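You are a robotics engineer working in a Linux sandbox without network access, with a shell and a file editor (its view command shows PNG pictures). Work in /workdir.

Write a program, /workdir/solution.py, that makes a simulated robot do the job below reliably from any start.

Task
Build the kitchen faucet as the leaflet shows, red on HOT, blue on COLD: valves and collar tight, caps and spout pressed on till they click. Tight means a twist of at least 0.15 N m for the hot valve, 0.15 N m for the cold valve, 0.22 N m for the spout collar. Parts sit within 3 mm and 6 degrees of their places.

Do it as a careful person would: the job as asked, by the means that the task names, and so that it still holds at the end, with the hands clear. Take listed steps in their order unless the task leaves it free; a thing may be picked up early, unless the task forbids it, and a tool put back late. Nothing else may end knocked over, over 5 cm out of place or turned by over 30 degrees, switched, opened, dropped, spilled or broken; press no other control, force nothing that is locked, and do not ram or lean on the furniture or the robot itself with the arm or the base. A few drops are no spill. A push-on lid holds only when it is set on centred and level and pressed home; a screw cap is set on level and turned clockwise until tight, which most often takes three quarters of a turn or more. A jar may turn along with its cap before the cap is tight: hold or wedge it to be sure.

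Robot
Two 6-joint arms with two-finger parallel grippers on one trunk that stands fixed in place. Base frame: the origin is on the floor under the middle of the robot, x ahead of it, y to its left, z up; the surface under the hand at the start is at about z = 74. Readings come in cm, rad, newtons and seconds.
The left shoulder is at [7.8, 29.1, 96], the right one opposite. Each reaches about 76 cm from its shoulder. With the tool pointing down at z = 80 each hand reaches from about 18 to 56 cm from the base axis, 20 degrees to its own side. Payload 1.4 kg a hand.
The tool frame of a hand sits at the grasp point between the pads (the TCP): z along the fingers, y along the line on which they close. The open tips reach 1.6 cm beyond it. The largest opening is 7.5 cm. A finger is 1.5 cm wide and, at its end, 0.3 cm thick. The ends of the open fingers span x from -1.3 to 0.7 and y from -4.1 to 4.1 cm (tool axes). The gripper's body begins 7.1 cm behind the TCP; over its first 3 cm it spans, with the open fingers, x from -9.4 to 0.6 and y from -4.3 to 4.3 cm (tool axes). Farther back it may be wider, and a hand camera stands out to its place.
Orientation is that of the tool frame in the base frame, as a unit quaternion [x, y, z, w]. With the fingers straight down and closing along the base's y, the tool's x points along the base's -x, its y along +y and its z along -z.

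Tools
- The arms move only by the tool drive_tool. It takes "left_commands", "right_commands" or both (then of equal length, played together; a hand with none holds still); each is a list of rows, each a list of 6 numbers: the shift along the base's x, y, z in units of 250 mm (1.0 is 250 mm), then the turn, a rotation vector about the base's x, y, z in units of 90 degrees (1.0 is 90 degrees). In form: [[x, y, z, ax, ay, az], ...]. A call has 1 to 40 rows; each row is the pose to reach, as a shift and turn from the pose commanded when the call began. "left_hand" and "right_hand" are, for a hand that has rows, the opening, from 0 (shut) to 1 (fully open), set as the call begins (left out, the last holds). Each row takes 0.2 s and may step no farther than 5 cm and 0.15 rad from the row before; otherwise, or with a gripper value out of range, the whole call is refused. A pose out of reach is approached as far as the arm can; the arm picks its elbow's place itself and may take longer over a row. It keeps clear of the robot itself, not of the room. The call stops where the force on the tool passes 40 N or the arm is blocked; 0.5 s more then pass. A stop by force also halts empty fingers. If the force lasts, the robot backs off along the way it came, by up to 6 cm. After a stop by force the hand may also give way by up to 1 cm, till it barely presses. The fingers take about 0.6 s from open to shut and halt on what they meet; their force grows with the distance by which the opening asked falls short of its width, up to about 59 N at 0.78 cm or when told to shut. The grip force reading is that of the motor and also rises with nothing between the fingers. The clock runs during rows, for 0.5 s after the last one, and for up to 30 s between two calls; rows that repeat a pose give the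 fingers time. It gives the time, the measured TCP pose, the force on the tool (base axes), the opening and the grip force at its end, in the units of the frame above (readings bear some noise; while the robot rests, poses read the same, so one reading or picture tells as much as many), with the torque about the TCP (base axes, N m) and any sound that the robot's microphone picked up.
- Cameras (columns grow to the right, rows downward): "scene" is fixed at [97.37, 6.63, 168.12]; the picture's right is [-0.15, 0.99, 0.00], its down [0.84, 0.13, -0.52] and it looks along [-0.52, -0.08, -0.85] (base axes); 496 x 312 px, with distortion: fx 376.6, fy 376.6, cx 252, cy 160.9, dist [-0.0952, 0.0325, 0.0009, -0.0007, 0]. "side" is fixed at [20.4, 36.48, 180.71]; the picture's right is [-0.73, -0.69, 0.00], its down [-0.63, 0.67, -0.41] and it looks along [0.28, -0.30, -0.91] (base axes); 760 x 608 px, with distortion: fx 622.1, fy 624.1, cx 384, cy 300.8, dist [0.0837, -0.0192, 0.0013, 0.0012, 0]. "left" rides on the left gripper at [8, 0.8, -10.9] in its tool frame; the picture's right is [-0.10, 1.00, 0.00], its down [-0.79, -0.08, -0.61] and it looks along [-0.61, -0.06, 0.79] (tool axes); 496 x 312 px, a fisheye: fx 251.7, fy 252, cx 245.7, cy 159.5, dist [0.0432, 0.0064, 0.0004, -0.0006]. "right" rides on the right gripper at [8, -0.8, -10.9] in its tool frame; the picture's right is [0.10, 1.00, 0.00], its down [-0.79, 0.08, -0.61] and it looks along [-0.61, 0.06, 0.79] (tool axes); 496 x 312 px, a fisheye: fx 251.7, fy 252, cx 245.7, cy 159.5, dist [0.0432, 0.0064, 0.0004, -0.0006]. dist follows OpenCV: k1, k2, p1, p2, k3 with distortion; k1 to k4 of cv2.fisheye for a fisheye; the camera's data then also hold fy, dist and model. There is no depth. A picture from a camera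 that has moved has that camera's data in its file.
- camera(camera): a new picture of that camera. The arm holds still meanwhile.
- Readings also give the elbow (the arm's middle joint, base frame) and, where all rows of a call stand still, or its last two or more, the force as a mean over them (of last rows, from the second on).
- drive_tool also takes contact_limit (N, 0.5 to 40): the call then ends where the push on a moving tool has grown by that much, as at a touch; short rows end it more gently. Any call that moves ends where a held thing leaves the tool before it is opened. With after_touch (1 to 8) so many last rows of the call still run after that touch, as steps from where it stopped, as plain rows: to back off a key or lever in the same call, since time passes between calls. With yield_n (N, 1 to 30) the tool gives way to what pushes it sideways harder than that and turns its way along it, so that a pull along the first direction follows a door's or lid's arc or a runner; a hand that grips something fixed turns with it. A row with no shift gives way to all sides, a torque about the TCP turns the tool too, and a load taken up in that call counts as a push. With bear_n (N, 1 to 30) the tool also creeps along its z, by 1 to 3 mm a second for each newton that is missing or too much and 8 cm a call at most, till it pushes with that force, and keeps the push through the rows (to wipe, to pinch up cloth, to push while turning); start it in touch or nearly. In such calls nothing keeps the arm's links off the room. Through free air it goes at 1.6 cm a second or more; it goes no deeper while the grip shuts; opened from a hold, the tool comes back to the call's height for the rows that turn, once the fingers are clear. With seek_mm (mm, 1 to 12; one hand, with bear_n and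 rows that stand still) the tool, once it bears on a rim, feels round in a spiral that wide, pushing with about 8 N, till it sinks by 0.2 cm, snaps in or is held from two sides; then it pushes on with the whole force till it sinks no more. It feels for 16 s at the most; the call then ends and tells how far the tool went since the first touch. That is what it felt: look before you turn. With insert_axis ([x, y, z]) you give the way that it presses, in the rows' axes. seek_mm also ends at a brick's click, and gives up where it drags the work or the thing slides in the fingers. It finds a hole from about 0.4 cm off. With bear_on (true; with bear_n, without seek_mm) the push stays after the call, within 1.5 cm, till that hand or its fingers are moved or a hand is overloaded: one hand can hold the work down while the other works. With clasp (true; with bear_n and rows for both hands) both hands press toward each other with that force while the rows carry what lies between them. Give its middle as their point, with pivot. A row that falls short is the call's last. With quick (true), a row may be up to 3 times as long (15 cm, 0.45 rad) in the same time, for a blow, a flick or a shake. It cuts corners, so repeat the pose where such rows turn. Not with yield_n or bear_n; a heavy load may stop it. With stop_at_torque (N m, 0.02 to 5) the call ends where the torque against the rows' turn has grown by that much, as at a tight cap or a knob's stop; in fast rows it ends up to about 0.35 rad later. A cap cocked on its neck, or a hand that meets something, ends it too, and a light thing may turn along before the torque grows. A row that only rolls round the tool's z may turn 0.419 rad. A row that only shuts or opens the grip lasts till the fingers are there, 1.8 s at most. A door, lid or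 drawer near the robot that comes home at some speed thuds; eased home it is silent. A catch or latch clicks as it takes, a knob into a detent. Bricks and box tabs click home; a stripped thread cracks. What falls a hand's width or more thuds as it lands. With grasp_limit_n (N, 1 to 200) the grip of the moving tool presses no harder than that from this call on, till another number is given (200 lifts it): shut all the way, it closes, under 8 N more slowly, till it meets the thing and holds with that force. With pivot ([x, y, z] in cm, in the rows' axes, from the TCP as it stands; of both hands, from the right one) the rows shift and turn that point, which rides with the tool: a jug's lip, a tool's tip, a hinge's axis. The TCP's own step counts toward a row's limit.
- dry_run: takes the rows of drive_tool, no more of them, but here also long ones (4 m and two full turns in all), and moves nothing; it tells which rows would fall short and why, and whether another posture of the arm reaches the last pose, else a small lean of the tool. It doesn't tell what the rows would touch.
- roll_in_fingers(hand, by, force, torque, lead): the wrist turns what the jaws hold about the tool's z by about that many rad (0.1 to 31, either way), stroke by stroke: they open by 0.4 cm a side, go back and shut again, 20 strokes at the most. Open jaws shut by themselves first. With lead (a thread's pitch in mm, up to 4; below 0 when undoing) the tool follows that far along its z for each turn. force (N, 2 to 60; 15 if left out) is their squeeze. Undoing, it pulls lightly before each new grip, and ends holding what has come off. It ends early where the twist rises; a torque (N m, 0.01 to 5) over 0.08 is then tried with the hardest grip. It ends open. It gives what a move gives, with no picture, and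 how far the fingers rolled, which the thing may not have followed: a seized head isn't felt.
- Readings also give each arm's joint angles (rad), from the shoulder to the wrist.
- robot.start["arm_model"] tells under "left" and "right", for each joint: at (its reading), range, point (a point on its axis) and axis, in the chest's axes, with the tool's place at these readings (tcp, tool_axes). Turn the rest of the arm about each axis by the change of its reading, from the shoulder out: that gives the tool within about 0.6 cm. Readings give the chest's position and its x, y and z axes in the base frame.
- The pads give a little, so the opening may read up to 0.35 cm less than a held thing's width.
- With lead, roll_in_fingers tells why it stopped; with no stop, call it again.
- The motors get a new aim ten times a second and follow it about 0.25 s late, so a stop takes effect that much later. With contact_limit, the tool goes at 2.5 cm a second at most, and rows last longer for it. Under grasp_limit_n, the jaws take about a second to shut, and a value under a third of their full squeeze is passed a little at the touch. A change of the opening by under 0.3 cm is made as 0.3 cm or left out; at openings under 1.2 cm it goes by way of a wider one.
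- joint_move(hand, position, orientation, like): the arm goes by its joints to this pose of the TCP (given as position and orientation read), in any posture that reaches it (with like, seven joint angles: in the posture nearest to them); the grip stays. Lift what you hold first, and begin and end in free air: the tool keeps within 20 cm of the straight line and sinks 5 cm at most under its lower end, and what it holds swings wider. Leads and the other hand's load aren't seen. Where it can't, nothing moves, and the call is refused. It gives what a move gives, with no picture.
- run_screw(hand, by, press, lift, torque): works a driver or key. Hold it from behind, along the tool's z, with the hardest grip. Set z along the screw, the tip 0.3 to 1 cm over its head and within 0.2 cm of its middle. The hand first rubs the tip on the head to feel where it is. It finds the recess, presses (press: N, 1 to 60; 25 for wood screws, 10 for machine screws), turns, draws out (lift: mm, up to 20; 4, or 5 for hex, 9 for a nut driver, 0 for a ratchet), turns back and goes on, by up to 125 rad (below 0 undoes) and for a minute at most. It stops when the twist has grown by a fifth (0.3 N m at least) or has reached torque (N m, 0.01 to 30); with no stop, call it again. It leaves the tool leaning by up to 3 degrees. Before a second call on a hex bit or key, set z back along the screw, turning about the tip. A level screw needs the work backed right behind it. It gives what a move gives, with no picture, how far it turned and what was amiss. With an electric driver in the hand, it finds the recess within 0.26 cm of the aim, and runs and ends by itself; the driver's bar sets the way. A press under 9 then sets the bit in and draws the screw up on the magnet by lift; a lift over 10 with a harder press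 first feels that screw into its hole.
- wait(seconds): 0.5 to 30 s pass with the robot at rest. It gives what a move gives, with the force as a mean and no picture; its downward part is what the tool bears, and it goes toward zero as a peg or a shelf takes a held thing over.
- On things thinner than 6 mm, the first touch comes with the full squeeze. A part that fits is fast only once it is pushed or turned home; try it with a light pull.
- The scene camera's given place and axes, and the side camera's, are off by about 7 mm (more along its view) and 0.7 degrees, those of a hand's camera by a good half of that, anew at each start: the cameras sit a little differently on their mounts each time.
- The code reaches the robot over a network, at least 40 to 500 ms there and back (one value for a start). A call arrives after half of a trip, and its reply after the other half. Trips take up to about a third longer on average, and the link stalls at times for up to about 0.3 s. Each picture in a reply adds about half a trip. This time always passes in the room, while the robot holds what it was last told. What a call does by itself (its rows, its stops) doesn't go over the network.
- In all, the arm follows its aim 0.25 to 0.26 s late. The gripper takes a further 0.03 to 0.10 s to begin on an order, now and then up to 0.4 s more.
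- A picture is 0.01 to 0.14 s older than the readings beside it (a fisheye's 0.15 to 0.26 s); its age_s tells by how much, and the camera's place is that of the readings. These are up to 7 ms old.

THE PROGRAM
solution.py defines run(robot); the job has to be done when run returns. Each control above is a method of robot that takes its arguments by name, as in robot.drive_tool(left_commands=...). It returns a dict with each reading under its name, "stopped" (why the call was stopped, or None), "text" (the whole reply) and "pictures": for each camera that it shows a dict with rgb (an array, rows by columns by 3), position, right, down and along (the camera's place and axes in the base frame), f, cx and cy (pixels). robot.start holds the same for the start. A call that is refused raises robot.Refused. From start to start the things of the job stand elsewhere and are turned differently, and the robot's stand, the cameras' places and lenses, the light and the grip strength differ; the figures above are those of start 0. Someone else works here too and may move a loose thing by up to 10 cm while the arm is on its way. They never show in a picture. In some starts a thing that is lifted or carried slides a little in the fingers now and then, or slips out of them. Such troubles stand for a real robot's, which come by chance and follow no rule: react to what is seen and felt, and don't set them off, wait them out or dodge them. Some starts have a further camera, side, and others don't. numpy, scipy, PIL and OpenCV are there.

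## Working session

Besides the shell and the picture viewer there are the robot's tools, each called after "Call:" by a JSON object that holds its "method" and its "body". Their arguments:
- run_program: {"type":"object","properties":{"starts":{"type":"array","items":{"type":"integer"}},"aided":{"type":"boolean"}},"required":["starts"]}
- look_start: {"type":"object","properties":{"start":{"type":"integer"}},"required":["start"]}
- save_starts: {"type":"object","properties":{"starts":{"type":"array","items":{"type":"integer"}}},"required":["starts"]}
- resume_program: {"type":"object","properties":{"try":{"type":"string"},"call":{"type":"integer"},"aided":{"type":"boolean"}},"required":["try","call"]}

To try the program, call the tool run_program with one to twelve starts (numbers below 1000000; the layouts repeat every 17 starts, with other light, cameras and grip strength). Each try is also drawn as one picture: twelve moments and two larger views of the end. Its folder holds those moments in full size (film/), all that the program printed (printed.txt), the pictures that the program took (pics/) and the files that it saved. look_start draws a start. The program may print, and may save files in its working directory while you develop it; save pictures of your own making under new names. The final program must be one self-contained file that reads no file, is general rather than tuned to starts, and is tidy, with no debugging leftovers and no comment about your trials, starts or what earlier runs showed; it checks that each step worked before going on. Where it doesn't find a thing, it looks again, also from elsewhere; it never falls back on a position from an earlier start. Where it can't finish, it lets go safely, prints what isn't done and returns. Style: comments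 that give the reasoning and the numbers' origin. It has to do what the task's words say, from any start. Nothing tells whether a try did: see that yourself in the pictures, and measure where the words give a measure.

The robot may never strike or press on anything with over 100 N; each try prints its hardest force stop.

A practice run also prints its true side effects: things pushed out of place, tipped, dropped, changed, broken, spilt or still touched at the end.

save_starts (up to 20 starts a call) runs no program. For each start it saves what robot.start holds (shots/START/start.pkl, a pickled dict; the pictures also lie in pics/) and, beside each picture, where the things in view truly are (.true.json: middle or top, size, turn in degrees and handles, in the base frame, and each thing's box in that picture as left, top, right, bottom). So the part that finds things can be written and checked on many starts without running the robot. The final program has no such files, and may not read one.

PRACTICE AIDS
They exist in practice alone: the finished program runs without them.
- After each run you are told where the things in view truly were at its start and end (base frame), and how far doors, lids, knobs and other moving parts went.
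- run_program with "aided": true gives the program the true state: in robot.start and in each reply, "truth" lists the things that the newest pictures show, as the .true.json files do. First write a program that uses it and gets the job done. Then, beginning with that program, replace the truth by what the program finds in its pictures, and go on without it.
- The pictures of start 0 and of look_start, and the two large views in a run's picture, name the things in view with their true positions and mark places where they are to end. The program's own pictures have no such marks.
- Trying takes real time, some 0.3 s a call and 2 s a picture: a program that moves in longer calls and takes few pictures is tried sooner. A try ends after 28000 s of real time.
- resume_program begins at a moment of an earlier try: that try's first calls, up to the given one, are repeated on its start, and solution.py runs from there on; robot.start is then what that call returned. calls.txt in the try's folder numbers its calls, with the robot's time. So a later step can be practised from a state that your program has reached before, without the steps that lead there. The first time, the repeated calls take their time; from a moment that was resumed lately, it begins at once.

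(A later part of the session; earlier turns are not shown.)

```bash
cd /workdir && cat src/80_fit_in.py src/85_job.py
```

```text
# ------------------------------------------------------------------ the leaflet's steps

class Step:
    """One step of the leaflet. The heights are those of the part's foot: where it first can meet
    what it goes onto, below which it is surely on, where it is let go, and where it ends. side
    is 1 for HOT, -1 for COLD. A part that clicks takes a push (N); one that screws, a twist (N m)."""

    def __init__(self, kind, side, entry, inside, release, seated, push=0.0, twist=0.0):
        self.kind, self.side, self.push, self.twist = kind, side, push, twist
        self.entry, self.inside, self.release, self.seated = entry, inside, release, seated
        self.rests_at = release if twist else seated      # once it is let go
        self.name = {1: "hot ", 0: "", -1: "cold "}[side] + kind.name.split()[-1]
        # The handles have to stand square and the spout to face the front; the others may have any turn.
        self.period = kind.period if kind in (HANDLE, SPOUT) else 0.0


STEPS = (
    # The fingers can't open inside of the seat, so the washer falls its last 6 mm.
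    [Step(WASHER, side, SEAT_TOP, 79.85, 79.4, 78.8) for side in (1, -1)]
    # A valve goes over the washer's stem, and its thread then draws it in by 5 mm.
    + [Step(kind, side, 81.6, 80.6, 80.0, 79.5, twist=0.15) for kind, side in ((HOT_VALVE, 1), (COLD_VALVE, -1))]
    + [Step(SHROUD, side, 81.9, 79.8, DECK_TOP, DECK_TOP) for side in (1, -1)]
    + [Step(HANDLE, side, 86.2, 84.9, 83.6, 83.6) for side in (1, -1)]
    + [Step(kind, side, 86.2, 85.75, 85.25, 85.25, push=16) for kind, side in ((HOT_CAP, 1), (COLD_CAP, -1))]
    # The finger in the seal doesn't pass over the post, so the seal is let go at its top.
    + [Step(SEAL, 0, POST_TOP + 0.2, 81.0, 80.8, DECK_TOP), Step(COLLAR, 0, POST_TOP, 79.9, 79.4, 78.9, twist=0.22),
       Step(SPOUT, 0, 83.7, 82.4, 81.5, 81.5, push=27)])


def next_try(misses):
    """Where to try a part next, off the measured middle of its place: the likeliest spot that no miss rules out."""
    spots = np.array([(x, y, 0) for x in np.arange(-10, 11) for y in np.arange(-10, 11)]) * 0.05
    odds = np.exp(-0.5 * (spots ** 2).sum(1) / 0.17 ** 2)
    for miss in misses:
        odds *= 1 - 0.9 * np.exp(-0.5 * ((spots - miss) ** 2).sum(1) / 0.1 ** 2)
    return spots[odds.argmax()]


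class Fitter(Hands):
    """Puts held parts into their places, and screws them tight."""

    def goal(self, step, height):
        return self.scene.front() @ shift(0, step.side * SEAT_Y, height)

    def approach_height(self, step):
        """From this height of its foot on, a part is well clear of what stands in its place.
        A valve or the collar may have slid down in the fingers by 2.5 cm on the way, and still be held."""
        tops = [solid.pose[2, 3] + solid.half[2] for solid in solids_of(self.scene.built)
                if over([solid], place_of(self.goal(step, 0))[None])[0]]
        return max(tops + [step.entry]) + (3.6 if step.twist else 2.3)

    def over_goal(self, arm, step, height):
        """The tool pose that has the held part in line with its place, its foot at this height."""
        return turned_like(self.goal(step, height), arm.holding().pose, step.period) @ arm.grip.offer @ inverse(arm.held.pose)

    def sideways(self, arm, step):
        """How far the held part's foot is off the axis of its place."""
        return (place_of(arm.holding().pose @ inverse(arm.grip.offer)) - place_of(self.goal(step, 0))) * [1, 1, 0]

    # -------------------------------------------------------------- measuring at the faucet

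    def anchored(self, picture, step, others, whole=None):
        """The picture with its place taken from the faucet in it, which is surer than the arm's readings."""
        fit = Fit(whole or self.scene.whole(), picture, shift(*place_of(self.goal(step, step.entry))), spread_of(0.25, 0.01), others)
        if fit.support > 0.3 and fit.count > 40:
            picture.put(self.scene.faucet.pose @ inverse(fit.pose) @ picture.pose, 0.03)
        return picture

    def post_watcher(self, arm, step, unlike=()):
        """Bring the other hand to where it sees the place of the arm's part from the side, if it can.

        A part swings about the line on which the fingers close, so it shows best along that."""
        watcher, put = self.other(arm), self.over_goal(arm, step, step.release)
        points = carry(self.goal(step, step.entry), [(x, y, z) for x in (-0.7, 0.7) for y in (-0.7, 0.7) for z in (0.1, 1.2)])
        azimuth = wrap(heading(put[:, 1]) - heading(points[0] - arm_base(watcher.side)), math.pi)
        hands = [arm.pose, put, raised(backed(put, HANDLING[step.kind].clear_way(inverse(arm.held.pose))), 0.6)]
        pose, cost = self.viewpoint_for(watcher, points, 1.0, 21.0, azimuth, unlike,
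                                        hiding=[Fingers(arm.width, self.over_goal(arm, step, step.entry + 0.6))],
                                        solids=[solid for hand in hands for solid in arm_solids(arm, hand)])
        if cost < 12:
            with contextlib.suppress(Setback):
                self.go(watcher, pose, opening=FULL_OPENING)

    def measure(self, arm, step, may_have_slid=False, twice=False):
        """See where the held part is: from its own hand and from the other, which may take two views."""
        pictures = [self.look(arm), self.look(self.other(arm))]
        if twice:
            self.post_watcher(arm, step, pictures[1:])
            pictures.append(self.look(self.other(arm)))
        held, fingers = arm.holding(), Fingers(arm.width, arm.pose)
        pictures = [self.anchored(picture, step, [held, fingers]) for picture in pictures]
        # The fingers fix it along their y; across that it may have slid or swung.
        pivot, others = arm.pose @ shift(*PAD), [self.scene.whole(), fingers]
        seen = held.located(pictures, spread_of((0.2, 0.15, 0.2), (0.012, 0.025, 0.02)), others, pivot)
        if may_have_slid:
            swing = 0.2 if step.kind.size > 1.4 else 0.04      # a cap is too small to show its lean
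            for slide in [(0, 0, 0), (0, 0, 0.9), (0.8, 0, 0.4), (-0.8, 0, 0.4), (0, 0, -0.9)]:
                slid = Thing(step.kind, arm.pose @ shift(*slide) @ arm.held.pose).located(
                    pictures, spread_of((0.5, 0.15, 0.5), (0.03, swing, 0.1)), others, pivot)
                seen = slid if slid.support > 1.12 * seen.support else seen
                if seen.support > 0.6 * step.kind.usual:
                    break
        if seen.support < 0.35 * step.kind.usual:
            raise Setback(f"the {step.kind.name} can't be made out in the hand")
        if step.kind is SPOUT:      # its own hand only sees the arc, which says little about the foot
            seen = Thing(SPIGOT, seen.pose).located(pictures[1:], spread_of(0.4, 0.02), others)
        arm.held = Thing(step.kind, inverse(arm.pose) @ seen.pose)
        return distance(place_of(seen.pose), place_of(held.pose)) + 3 * angle_between(seen.pose, turned_like(held.pose, seen.pose, step.period))

    # -------------------------------------------------------------- putting in

    def line_up(self, arm, step, twice):
        """Bring the held part to just over its place, measuring till that changes nothing much."""
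        self.measure(arm, step, may_have_slid=True, twice=twice)
        for _ in range(3):
            self.insist(arm.drive([self.over_goal(arm, step, height) for height in (arm.holding().pose[2, 3], step.entry + 0.6)], step=0.8))
            if self.measure(arm, step, twice=twice) < 0.25:
                break

    def insert(self, arm, step, put):
        """Lower the held part into its place, and press it home if it has to click."""
        self.go(arm, raised(put, self.approach_height(step) - step.release))
        self.post_watcher(arm, step)
        misses = []
        while len(misses) < 12:
            if len(misses) % 3 == 0:
                self.line_up(arm, step, twice=bool(misses) or step.kind is SPOUT)
            aim, clicks, entered = next_try(misses), self.rig.clicks, []
            arm.settle(shift(*aim) @ self.over_goal(arm, step, step.entry + 0.6))

            def steer():     # once it has entered, the part is guided by what it goes onto
                if arm.holding().pose[2, 3] < step.entry - 0.1:
                    return np.zeros(3)
                entered.append(self.sideways(arm, step))
                return aim - entered[-1]

            def clicked():
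                return self.rig.clicks > clicks

            depth = arm.holding().pose[2, 3] - step.release + 0.7 * (step.kind is not WASHER)
            if step.kind is WASHER:
                depth = min(depth, lowest_tip(arm.side, arm.width, arm.pose) - SEAT_TOP - 0.3)
            freely = self.sink(arm, depth, 4.0, steer, clicked)
            if step.push and not clicked() and arm.holding().pose[2, 3] < step.inside + 0.1 + 0.04 * len(misses):
                self.press(arm, step.push)
            beside = np.linalg.norm(self.sideways(arm, step)) > (0.25 if step.push else 0.8)      # the push has made it slide off
            if clicked() or arm.holding().pose[2, 3] < (step.entry - 0.2 if freely else step.inside) and not beside:
                return
            misses.append(entered[-1] if entered else aim)
            self.relax(arm)
            self.insist(arm.nudge((step.entry + 0.7 - arm.holding().pose[2, 3]) * UP, step=0.5))
        self.insist(arm.nudge((self.approach_height(step) - step.entry) * UP, step=1.0))
        raise Setback(f"the {step.name} doesn't go in")

    def slip_on(self, arm):
        """Draw the seal's pinched side out over the post's edge, till its free side bears on the post."""
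        outward = unit(arm.pose[:3, 1] * [1, 1, 0]) * np.sign(arm.grip.place[1, 3])
        self.relax(arm)
        arm.settle(shift(*(0.55 * outward + 0.1 * UP)) @ arm.pose, 0.1)

    def hangs_on_post(self, step, part):
        return step.kind is SEAL and part.shape is SEAL and distance(part.middle, place_of(self.goal(step, 79.6))) < 1.5

    def ease_down(self, step, seal):
        """Free a seal that hangs cocked on its post: one fingertip wipes its high side off the
        top, then both push it down, astride the post. Returns the arm that has done it."""
        high, opening = -unit(seal.pose[:3, 2] * [1, 1, 0]), 2.4
        azimuths, tilts = np.meshgrid(np.radians(np.arange(-180, 180, 10)), np.arange(0, 0.8, 0.08))
        tools = self.goal(step, POST_TOP + 0.25) @ pointing(azimuths.ravel(), tilts.ravel()) @ shift(-0.55, 0, -TIP)
        costs = np.array([strain(arm, raised(tools, 1.0), opening, self.solids(arm, other_parked=True))
                          + strain(arm, np.array([raised(tools, -1.5), raised(tools, 4.0)]), opening, []).sum(0)
                          + 3 * tilts.ravel() ** 2 - 6 * (tools[:, :3, 1] @ high) ** 2 for arm in self.arms])
        which, k = np.unravel_index(costs.argmin(), costs.shape)
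        arm, astride = self.arms[which], tools[k]
        # The wiping finger starts over the ring's hole, which lies the farther out the steeper it hangs.
        top = (carry(seal.pose, SEAL.middle) - place_of(self.goal(step, 0))) @ high + 1.385 * seal.pose[2, 2]
        start = astride @ shift(y=min(top - 2.7, -1.5) * np.sign(astride[:3, 1] @ high))
        self.park(self.other(arm))
        self.go(arm, raised(start, 3.0), opening=opening)
        self.approach(arm, start)
        if not self.approach(arm, astride):      # the ring gives no farther, so the finger steps over it
            self.insist(arm.drive([shift(*-0.2 * high) @ arm.pose, raised(arm.pose, 1.2), raised(astride, 1.2)], step=0.6))
            arm.settle(raised(astride, 0.9))
        self.sink(arm, arm.pose[2, 3] - astride[2, 3] + 1.8, 8.0, lambda: (place_of(astride) - place_of(arm.pose)) * [1, 1, 0])
        self.insist(arm.drive([arm.pose, raised(astride, 1.0), raised(astride, 4.0)], step=1.0))
        arm.hold_still(1, opening=FULL_OPENING)
        return arm

    def perches(self, step, pose):
        """Where a part may be that has been let go over its place, turned like pose, or in any way if that is None."""
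        if step.kind is SEAL:      # it may hang on the post's edge, leaning any way, a little or steeply
            return [self.goal(step, 80.0) @ spin(Z, yaw) @ shift(out) @ spin(Y, lean) @ shift(*-SEAL.middle)
                    for out, lean, count in ((0.1, 0.45, 6), (0.7, 0.95, 12)) for yaw in np.arange(count) * 2 * math.pi / count]
        if pose is not None:
            return [pose, raised(pose, step.entry - pose[2, 3])]
        in_line = [self.goal(step, height) @ spin(Z, yaw) for height in (step.release, step.entry) for yaw in step.kind.yaws(np.eye(4))[::2]]
        on_rim = [self.goal(step, step.entry) @ spin(Z, yaw) @ shift(0.9) for yaw in np.arange(6) * math.pi / 3]
        return in_line + on_rim * (step.kind is WASHER)

    def check(self, arm, step, pose=None):
        """Look at the place of this step, over which the arm has just let go of a part at this pose,
        if one is given. Returns the part as it is seen, and whether it sits in its place."""
        goal = Thing(step.kind, self.goal(step, step.rests_at))
        goal.pose = turned_like(goal.pose, goal.pose if pose is None else pose, step.period)
        in_place, guesses = Thing(WASHER_STEM if step.kind is WASHER else step.kind, goal.pose), self.perches(step, pose)
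        for close in (False, True)[pose is None:]:
            if close:
                self.unseen = solids_of([goal] + [Thing(step.kind, guess) for guess in guesses])
                pictures, others = self.try_looks(arm, [(goal.middle, 0.5, 17 + step.kind.size, {"azimuth": a}) for a in (-0.6, 0.6)]), []
                self.unseen = []
            else:
                pictures, others = [self.look(arm), self.look(self.other(arm))], [Fingers(arm.width, arm.pose)]
            pictures = [self.anchored(picture, step, others + [goal]) for picture in pictures]
            others = others + [self.scene.whole()]
            seated = in_place.located(pictures, spread_of(0.1, 0.03), others)
            astray = max((Thing(step.kind, guess).located(pictures, spread_of(0.4, 0.15), others) for guess in guesses),
                         key=lambda part: part.support)
            seen = astray if astray.support > 1.2 * seated.support else seated
            seen.rating = seen.support / step.kind.usual
            if pose is None:      # with no word from the hand, the pictures have to be the surer
                seen.rating *= 0.8 * true_to_colour(seen)
            # The task allows 3 mm and 6 degrees.
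            askew = angle_between(seen.pose, turned_like(goal.pose, seen.pose, step.period))
            off = distance(place_of(seen.pose), place_of(goal.pose)) if step.kind is SPOUT else distance(seen.middle, goal.middle)
            if seen.rating > 0.5 and off < 0.35 and askew < (0.09 if step.kind is HANDLE else 0.2):
                return seen, True
< truncated lines 229-233 >
...eated), on_arc(0.8, 0)
        planner = self.planner(spout)
        whole = planner.scene.whole()
        ways = [(cost + 2 * (tilt - 0.15) ** 2, arm, tool) for arm in self.arms
                for tilt, cost, tool in zip(TILTS, *planner.reaches(arm, grip, goal, np.abs(TILTS - 0.4) < 0.5))]
        cost, arm, tool = min(ways, key=lambda way: way[0])
        held, aim = inverse(goal) @ tool, 0.0
        for tried in range(5):
            # From above, the line of its arc shows against the faucet's edges.
            pictures = []
            for _ in range(2):
                pictures += self.try_looks(arm, [(carry(goal, (-4, 0, 6)), 0.1, 27.0, {"unlike": pictures})])
            seen = Thing(SPOUT, spout.pose).located([self.anchored(picture, step, [], whole) for picture in pictures],
                                                    spread_of(0.15, (0.01, 0.01, 0.05)), [whole], goal @ shift(z=15))
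            askew = heading((inverse(goal) @ seen.pose)[:, 0])
            spout.pose = goal @ spin(Z, askew)
            if abs(askew) < 0.022 or tried == 4 or cost > 10 or seen.support < 0.5 * SPOUT.usual:
                return
            aim -= 0.7 * askew * (tried > 0)      # what is left after a turn is the arm's own error
            self.go(arm, backed(spout.pose @ held, 5.0), opening=grip.opening)
            if self.approach(arm, spout.pose @ held):
                arm.hold_still(1, opening=0.0)
                arm.settle(goal @ spin(Z, aim) @ held)
            self.let_go(arm, grip.opening, 5.0)

    # -------------------------------------------------------------- screwing

    def strokes(self, centre, opening):
        """The arm, the tool's tilt, and the first azimuth and the sweep of the longest stroke that is clear."""
        best = (-np.inf,)
        azimuths, tilts = np.radians(np.arange(-180, 181, 10)), np.arange(0.1, 0.95, 0.08)
        for arm in self.arms:
            tools = centre @ pointing(azimuths[None], tilts[:, None] + 0 * azimuths) @ shift(*-PAD)
            costs = (strain(arm, tools, opening, self.solids(arm, other_parked=True))
                     + strain(arm, raised(tools, -0.4), opening, []) + strain(arm, raised(tools, 7), opening, []))
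            for (k, tilt), sixths in itertools.product(enumerate(tilts), (1, 2, 3)):
                worst = np.lib.stride_tricks.sliding_window_view(costs[k], 6 * sixths + 1).max(1)
                worth = 0.6 * sixths - worst.min() - 3 * (tilt - 0.26) ** 2
                if worth > best[0]:
                    best = worth, arm, tilt, azimuths[worst.argmin() + 6 * sixths], sixths * math.pi / 3
        if best[0] < -10:
            raise Setback("there is no room for the hand to turn")
        return best[1:]

    def screw(self, step, part):
        """Turn the part clockwise, stroke by stroke, till it takes well over the twist that is asked."""
        height, width = (81.8, 2.9) if step.kind is not COLLAR else (82.4, 3.3)
        centre, opening = self.goal(step, height), width + 1.5
        arm, tilt, first, sweep = self.strokes(centre, opening)

        def tools(start, end, press=0.0):
            azimuths = np.linspace(start, end, 2 + int(abs(end - start) / 0.11))[1:]
            return raised(centre, -press) @ pointing(azimuths, tilt) @ shift(*-PAD)

        def azimuth():
            return first + wrap(heading((inverse(centre) @ arm.pose)[:, 1]) - math.pi / 2 - first + sweep / 2) - sweep / 2

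        self.park(self.other(arm))
        start = tools(first, first)[-1]
        self.go(arm, raised(start, 7.0), opening=opening)
        turned, idle, tight = 0.0, [], False
        there = self.approach(arm, start)
        while there and not tight and turned < 5 * 2 * math.pi:        # three turns are usual
            arm.hold_still(1, opening=0.0)
            there = width - 0.7 < arm.width < width + 0.4
            for _ in range(12 * there):
                # The thread only takes under a light push, which the soft joints give for 3.5 mm.
                if arm.drive(tools(azimuth(), first - sweep, 0.35), stop_at_torque=0.35):
                    idle.append(arm.reading("ft_torque")[2])
                    break
                tight = self.holds_twist(arm, centre, np.median(idle or [0.1]) + step.twist + 0.2)
                if tight or azimuth() < first - sweep + 0.05:
                    break
            turned += first - azimuth()
            part.pose = self.goal(step, step.seated if tight else step.release) @ spin(Z, azimuth() + math.pi / 2)
            self.relax(arm)
            arm.hold_still(1, opening=opening)
            if there and not tight:
                self.insist(arm.drive(tools(azimuth(), first), turn=0.14))
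                arm.settle(start, 0.12)
        self.insist(arm.nudge(7.0 * UP))
        if not tight:
            raise Setback(f"the {step.name} doesn't get tight")

    def holds_twist(self, arm, centre, twist):
        """Turn on by small steps; tells whether the twist then rises to this and stays."""
        twists = []
        for _ in range(8):
            self.insist(arm.drive(centre @ spin(Z, -0.04) @ inverse(centre) @ arm.to_true(arm.aim), rest=3))
            twists.append(arm.reading("ft_torque")[2])
            if len(twists) > 1 and min(twists[-2:]) > twist:
                return True
            if len(twists) > 2 and twists[-1] < twists[-3] + 0.1 and twists[-1] < twist:
                break
        return False


# ------------------------------------------------------------------ the job

class Defeat(Exception):
    """The job can't be finished."""


class Job(Fitter):
    """Builds the faucet step by step, and takes a step up anew where it goes wrong."""

    def __init__(self, robot):
        super().__init__(robot)
        self.left = list(STEPS)      # the steps that aren't done yet
        self.current = None          # the one that was last taken up
        self.parts = {}              # for each step, the part that is built in

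    def next_move(self, part, step, for_later=False):
        """The move that brings this loose part nearer to its place."""
        return self.planner(part).plan(part.pose, self.goal(step, step.release), self.approach_height(step) - step.release, for_later)

    def candidates(self, step):
        """The loose parts for this step, the one farthest to its side first."""
        parts = [part for part in self.scene.loose if part.shape is step.kind]
        return sorted(parts, key=lambda part: -step.side * carry(inverse(self.scene.front()), part.middle)[1])

    def find(self, step):
        """A loose part for this step; if none is known, it is looked for, ever more closely."""
        for away in (30.0, 24.0, 20.0):
            if not self.candidates(step) and step.kind in SHOWY:
                self.search_faucet()
            if not self.candidates(step):
                self.search([], away=away)
        if not self.candidates(step):
            raise Defeat(f"no {step.kind.name} was found")
        return self.candidates(step)[0]

    def size_up(self, part, step, for_later):
        """The part as it shows from close by, its next move, and the pictures that the moving arm took of it."""
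        arm = self.next_move(part, step, for_later).arm or self.nearest_arm(part.middle)
        for _ in range(2):       # an arm finds its way best by its own camera
            part, pictures = self.inspect(part, arm)
            move = self.next_move(part, step, for_later)
            if move.arm in (arm, None):
                break
            arm = move.arm
        return part, move, [picture for picture in pictures if picture.arm is move.arm]

    def fetch(self, step, for_later=False):
        """Pick up a part for this step; returns the move that it is taken for."""
        part, move, pictures = self.size_up(self.find(step), step, for_later)
        for _ in range(3):
            if move.risk < 7 or not self.shove(part, move.risk - 3):
                break
            part, move, pictures = self.size_up(part, step, for_later)
        if move.cost > 30:
            self.scene.doubt(part, faulty=True)
            raise Setback(f"the {step.kind.name} is out of reach")
        self.park(self.other(move.arm))
        self.take(move, part, pictures)
        return move

    def bring_forward(self, step):
        """Move this step's part now if it will be hard to get at once the faucet has grown beside it."""
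        scene, earlier = self.scene, STEPS[:STEPS.index(step)]
        parts = self.candidates(step)
        if not parts or not over(scene.on_faucet([block(shift(8.0), 20, 25, 0, 1)]), parts[0].middle[None])[0]:
            return
        self.scene = copy.copy(scene)
        self.scene.built = [Thing(each.kind, self.goal(each, each.seated)) for each in earlier]
        self.scene.loose = [part for part in scene.loose if part.shape in [each.kind for each in STEPS[len(earlier):]]]
        later = self.next_move(parts[0], step).cost
        self.scene = scene
        if later > 3 and self.next_move(parts[0], step, for_later=True).cost < later - 0.5:
            move = self.fetch(step, for_later=True)
            self.keep_at(self.set_down, move.arm, move.put, move.rest)

    def keep_at(self, action, arm, *arguments):
        """Do something with the held part. While that stays in the hand, a further try risks
        less than laying it aside, above all with the spout, which would fall over."""
        for left in reversed(range(4 if arm.held.shape is SPOUT else 2)):
            try:
                return action(arm, *arguments)
            except Setback:
                if not left or arm.held is None or arm.slipped or arm.width < EMPTY:
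                    raise
                self.daring += 1.5

    def put_in(self, step):
        # A part that has fallen from the hand and isn't found nearby may have fallen onto its place.
        again, self.current = self.current is step, step
        self.scene.loose = [part for part in self.scene.loose if not (again and self.hangs_on_post(step, part))]
        if again and step.kind in self.scene.missing() and self.confirm(self.nearest_arm(place_of(self.goal(step, 0))), step):
            return
        for _ in range(4):
            move = self.fetch(step)
            if move.rest is None:
                break
            self.keep_at(self.set_down, move.arm, move.put, move.rest)
        else:
            raise Setback(f"the {step.name} couldn't be brought into a good grip")
        arm, opening, clicks = move.arm, move.grip.opening, self.rig.clicks
        self.keep_at(self.insert, arm, step, move.put)
        if step.kind is SEAL:
            self.slip_on(arm)
            opening = 2.0       # the inner fingertip opens across the post's top
        part = arm.holding()
        self.scene.lost.append(part)      # until it is seen again
        self.let_go(arm, opening, HANDLING[step.kind].clear_way(inverse(arm.held.pose)))
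        if not self.confirm(arm, step, part.pose, self.rig.clicks > clicks):
            raise Setback(f"the {step.name} doesn't sit well")

    def confirm(self, arm, step, pose=None, clicked=False):
        """Whether this step's part is built in. If it is seen at its place but isn't, it counts as loose."""
        seen, sits = self.check(arm, step, pose)
        for _ in range(5):
            if not sits and seen.rating > 0.45 and self.hangs_on_post(step, seen):
                seen, sits = self.check(self.ease_down(step, seen), step, seen.pose)
        goal = self.goal(step, step.rests_at)
        # Only its click tells that a pressed part is home, and that is believed unless the part shows elsewhere.
        built = clicked and (seen.rating < 0.6 or distance(place_of(seen.pose), place_of(goal)) < 0.8) if step.push else sits
        if built:
            self.parts[step] = Thing(step.kind, turned_like(goal, seen.pose, 0.0))
            self.scene.built.append(self.parts[step])
        elif seen.rating > 0.6:
            self.scene.loose.append(Thing(step.kind, seen.pose))
        self.scene.lost = [part for part in self.scene.lost if part.shape in self.scene.missing()]
        return built

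    def do(self, step):
        if step not in self.parts:
            self.put_in(step)
        if step.twist:
            self.screw(step, self.parts[step])
        if step.kind is SPOUT:
            self.square_up(step, self.parts[step])
        self.left.remove(step)

    def heed_pops(self):
        """A pop tells that a pressed part has been knocked loose, so the one nearest to the hand is put on anew."""
        while self.rig.pops:
            place, pressed = self.rig.pops.pop(), [step for step in self.parts if step.push]
            if pressed:
                step = min(pressed, key=lambda step: distance(place[:2], self.parts[step].middle[:2]))
                self.scene.built.remove(self.parts[step])
                self.scene.loose.append(self.parts.pop(step))
                self.left.insert(0, step)

    def recover(self):
        """Empty the hands, and look round the places where parts were lost."""
        for arm in self.arms:
            if arm.held is not None:
                if arm.slipped or arm.width < EMPTY:
                    self.scene.lost.append(arm.holding())
                    arm.held, arm.slipped = None, False
                    arm.nudge(3.0 * UP, step=1.0)
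                else:
                    self.lay_aside(arm)
        while self.scene.lost:
            part = self.scene.lost[0]
            self.search([], near=part.middle, reach=10.0 + part.shape.size)
            self.scene.lost = [other for other in self.scene.lost if other is not part]

    def persist(self, action, *arguments, tries=7):
        for k in range(tries):
            self.daring = 1.5 * max(k - 1, 0)
            try:
                if k:
                    self.recover()
                return action(*arguments)
            except Setback as setback:
                print(f"Setback: {setback}")
        raise Defeat("it went wrong too often")

    def build(self):
        for step in STEPS:
            self.persist(self.bring_forward, step)
        while self.left:
            self.persist(self.do, self.left[0])
            self.heed_pops()

    def stand_down(self):
        """Put away what is held, and take the hands clear."""
        for arm in sorted(self.arms, key=lambda arm: arm.held is None):
            with contextlib.suppress(Setback):
                if arm.held is not None:
                    self.lay_aside(arm)
        for arm in self.arms[::-1] + self.arms:      # one may be in the other's way
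            with contextlib.suppress(Setback):
                self.park(arm)


def run(robot):
    job = Job(robot)
    try:
        job.persist(job.survey, tries=2)
        job.build()
    except Defeat as defeat:
        print(f"Giving up: {defeat}")
    job.stand_down()
    print("Not done: " + ", ".join(step.name for step in job.left) if job.left else "The faucet is built.")
```

```bash
cd /workdir && cat src/75_hands.py; sed -n 225,236p src/80_fit_in.py
```

```text
# ------------------------------------------------------------------ taking and putting

class Hands(Crew):
    """Takes parts, sets them down and feels for what they meet."""

    def __init__(self, robot):
        super().__init__(robot)
        self.shunned = []        # tool poses at which a part couldn't be taken or moved

    def planner(self, part):
        """A planner for this part, which knows of everything else as an obstacle."""
        rest = copy.copy(self)
        rest.scene = copy.copy(self.scene)
        rest.scene.loose, rest.scene.built = ([other for other in parts if other is not part] for parts in (self.scene.loose, self.scene.built))
        return Planner(part.shape, rest.scene, rest.things(), {arm: rest.solids(arm, other_parked=True) for arm in self.arms}, self.shunned)

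    def approach(self, arm, goal):
        """Move gently to the goal; tells whether the hand got there without meeting anything."""
        for _ in range(5):       # friction can feign a touch, so go on while there is headway
            before = place_of(arm.pose)
            arrived = arm.drive(goal, step=1.0, contact_limit=8) and arm.catch_up(goal, contact_limit=8)
            if arrived or distance(before, place_of(arm.pose)) < 0.15:
                break
        if distance(place_of(arm.pose), place_of(goal)) < 0.8 and arm.settle(goal, 0.1):
            return True
        self.relax(arm)
        return False

    def sink(self, arm, depth, push, steer=lambda: np.zeros(3), done=lambda: False):
        """Lower the hand in steps of 2 mm by depth, or till it stalls and pushes with that force.
        Tells whether it got that deep freely. steer() gives the sideways error to take out on the way."""
        heights, free = [arm.pose[2, 3]], []
        for _ in range(int(depth / 0.2 + push) + 8):
            left = depth - (heights[0] - heights[-1])
            stalled = len(heights) > 2 and heights[-3] - heights[-1] < 0.2
            force = arm.reading("force")[2] - min(np.median(free or [8.0]), 8.0)
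            if left < 0.05 or done() or force > (push if stalled else push + 12):
                return left < 0.05 and force < push / 2
            self.insist(arm.nudge(0.6 * steer() - np.clip(left, 0.12, 0.2) * UP, rest=1))
            heights.append(arm.pose[2, 3])
            # While the hand keeps up with its steps, the force that is read is only the joints' friction.
            if len(free) < 2 or heights[-2] - heights[-1] > 0.12 and len(free) < 4:
                free.append(arm.reading("force")[2])
        return False

    def press(self, arm, push):
        """Push down till something clicks, with about that force at most. The soft arm would
        swerve and tilt under the load and jam the part, so that is taken out at each step."""
        start, clicks = arm.pose, self.rig.clicks
        for _ in range(45):
            way, about = place_of(start) - place_of(arm.pose), rotvec_between(arm.pose, start)
            if self.rig.clicks > clicks or arm.reading("force")[2] > push or way[2] > 1.2:
                break
            self.insist(arm.nudge(0.7 * beyond(way * [1, 1, 0], 0.08) - 0.15 * UP, 0.7 * beyond(about, 0.007), rest=1))

    def relax(self, arm):
        """Take the push off: the soft joints would spring as the fingers open."""
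        self.insist(arm.drive(arm.pose))

    def take(self, move, part, pictures):
        """Pick the loose part up. The pictures are close ones of the same arm."""
        arm, grip, kind = move.arm, move.grip, part.shape
        back = HANDLING[kind].clear_way(inverse(part.pose) @ move.pick)
        self.shunned.append(move.pick)      # unless it turns out well
        self.go(arm, backed(move.pick, back), opening=grip.opening)

        # A last look shows whether it is still there, and from where it counts most.
        last = self.look(arm)
        seen = self.scene.rested(part.located(pictures[-2:] + [last], spread_of(0.25, (0.02, 0.02, 0.06)), self.scene.hiding()))
        if any(fit.picture is last and fit.count > 25 and fit.support < 0.4 * kind.usual for fit in seen.fits):
            raise Setback(f"the {kind.name} doesn't show where it should")
        tool = seen.pose @ inverse(part.pose) @ move.pick
        flat = np.ptp(carry(seen.pose, kind.body)[:, 2]) < 0.9
        if not self.approach(arm, raised(tool, 0.4 * flat)):
            self.withdraw(arm, back)
            raise Setback(f"the fingers met something on their way to the {kind.name}")
        if flat:     # a flat thing is only caught with the fingertips right on the ground
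            self.sink(arm, 1.2, 2.5, steer=lambda: (place_of(tool) - place_of(arm.pose)) * [1, 1, 0])
            self.relax(arm)
        arm.hold_still(6, opening=0.0)
        if not grip.holds(arm.width):
            self.let_go(arm, grip.opening, back)
            raise Setback(f"the fingers didn't catch the {kind.name}")
        self.shunned.pop()
        self.scene.loose.remove(part)
        pose = inverse(arm.pose) @ seen.pose
        if kind.period:      # of its like turns, the one that has the grip's place at the pads
            pose = min(pose @ spin(Z, np.arange(0, 6.2, kind.period)), key=lambda pose: distance(carry(pose, place_of(grip.place)), PAD))
        elif abs(pose[1, 2]) < 0.7:      # a round part is taken to lie with its y along the hand's
            pose = pose @ spin(Z, heading(pose[1]) - math.pi / 2)
        arm.held, arm.grip = Thing(kind, centred(pose, grip)), grip
        pops = len(self.rig.pops)
        self.insist(arm.nudge(lift_off(arm.pose) + 1.0 * (kind is SPOUT) * UP, step=1.0))
        del self.rig.pops[pops:]      # it may have come off a place where it was half clipped on

    def shove(self, part, most):
        """Push a loose part out of a tight place, if there is a way that risks no more than that."""
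        risk, arm, start, way = self.planner(part).shove(part)
        if risk > min(most, 25):
            return False
        self.shunned.append(start)
        self.park(self.other(arm))
        self.go(arm, backed(start, 5.0), opening=0.0)
        if self.approach(arm, start):
            self.approach(arm, frame(way + 0.6 * unit(way)) @ start)      # the first 6 mm only close the gap
            part.pose = frame(beyond((place_of(arm.pose) - place_of(start)) * [1, 1, 0], 0.6)) @ part.pose
            self.insist(arm.drive(frame(-0.6 * unit(way)) @ arm.pose))
        self.withdraw(arm, 5.0)
        return True

    def withdraw(self, arm, way):
        """Draw the fingers back along their length, and a little upward."""
        self.insist(arm.drive(raised(backed(arm.pose, way), 0.6), step=1.5))

    def let_go(self, arm, opening, way):
        self.relax(arm)
        arm.hold_still(2, opening=opening)
        arm.held = None
        if arm.width < opening - 0.6:      # they have run into something, and would wedge against it
            arm.hold_still(1, opening=max(arm.width - 0.3, 0.0))
        self.withdraw(arm, way)

    def set_down(self, arm, put, rest=None):
        """Leave the held part on the table, with the tool at about this pose, to be taken anew.

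        Unless it is known in which rest it will end, it is looked for afterwards."""
        kind = arm.held.shape
        lowest = carry(put @ arm.held.pose, kind.body)[:, 2].min() - 0.05
        above = raised(put, TABLE + 0.9 - lowest)
        self.go(arm, raised(above, 2.5))
        self.approach(arm, above)
        self.sink(arm, 2.0, 3.0)
        part, way = arm.holding(), HANDLING[kind].clear_way(inverse(arm.held.pose))
        if rest is not None:
            part.pose = turned_like(shift(*(part.middle - carry(rest, kind.middle))[:2]) @ rest, part.pose, 0.0)
        self.relax(arm)
        (self.scene.lost if rest is None else self.scene.loose).append(part)
        self.let_go(arm, arm.grip.opening, way)

    def lay_aside(self, arm):
        """Set the held part down on a free spot; it is tipped only as far as the hand needs to reach the table."""
        spots, puts, costs = free_spots(self.scene, self.things()), [], []
        for tip in (0.0, -0.35, 0.35, -0.7, 0.7):
            tool = arm.pose @ spin(Y, tip)
            part = Thing(arm.held.shape, tool @ arm.held.pose)
            lowest = min(carry(part.pose, part.shape.body)[:, 2].min(), lowest_tip(arm.side, arm.grip.opening, tool) - 0.2)
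            for spot, yaw in itertools.product(spots, np.radians(np.arange(-180, 180, 20))):
                puts.append(shift(*spot) @ spin(Z, yaw) @ shift(*-part.middle[:2], -lowest) @ tool)
                costs.append(6 * abs(tip))
        puts = np.array(puts)
        self.park(self.other(arm))
        costs += strain(arm, np.array([puts, raised(puts, 3.5), backed(puts, 5.0)]), FULL_OPENING, self.solids(arm)).sum(0)
        costs += 0.03 * np.linalg.norm(place_of(puts) - place_of(arm.pose), axis=1) + 0.2 * angle_between(puts, arm.pose)
        self.set_down(arm, puts[costs.argmin()])


def centred(pose, grip):
    """A part's pose in the tool frame once the shutting fingers have centred it and, if it lay askew, squared it."""
    pad = carry(pose, place_of(grip.place))
    axis = pose[:3, 2] if abs(pose[1, 2]) < 0.7 else pose[:3, 2] * np.sign(pose[1, 2])
    square = unit(axis * ([1, 0, 1] if abs(pose[1, 2]) < 0.7 else [0, 1, 0]))
    return frame(pad * [1, 0, 1], np.cross(axis, square)) @ shift(*-pad) @ pose
            askew = angle_between(seen.pose, turned_like(goal.pose, seen.pose, step.period))
            off = distance(place_of(seen.pose), place_of(goal.pose)) if step.kind is SPOUT else distance(seen.middle, goal.middle)
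            if seen.rating > 0.5 and off < 0.35 and askew < (0.09 if step.kind is HANDLE else 0.2):
                return seen, True
        return seen, False

    def square_up(self, step, spout):
        """Swivel the spout till its outlet faces the front within 1.3 degrees, which is 2.5 mm there."""
        goal, grip = self.goal(step, step.seated), on_arc(0.8, 0)
        planner = self.planner(spout)
        whole = planner.scene.whole()
        ways = [(cost + 2 * (tilt - 0.15) ** 2, arm, tool) for arm in self.arms
```

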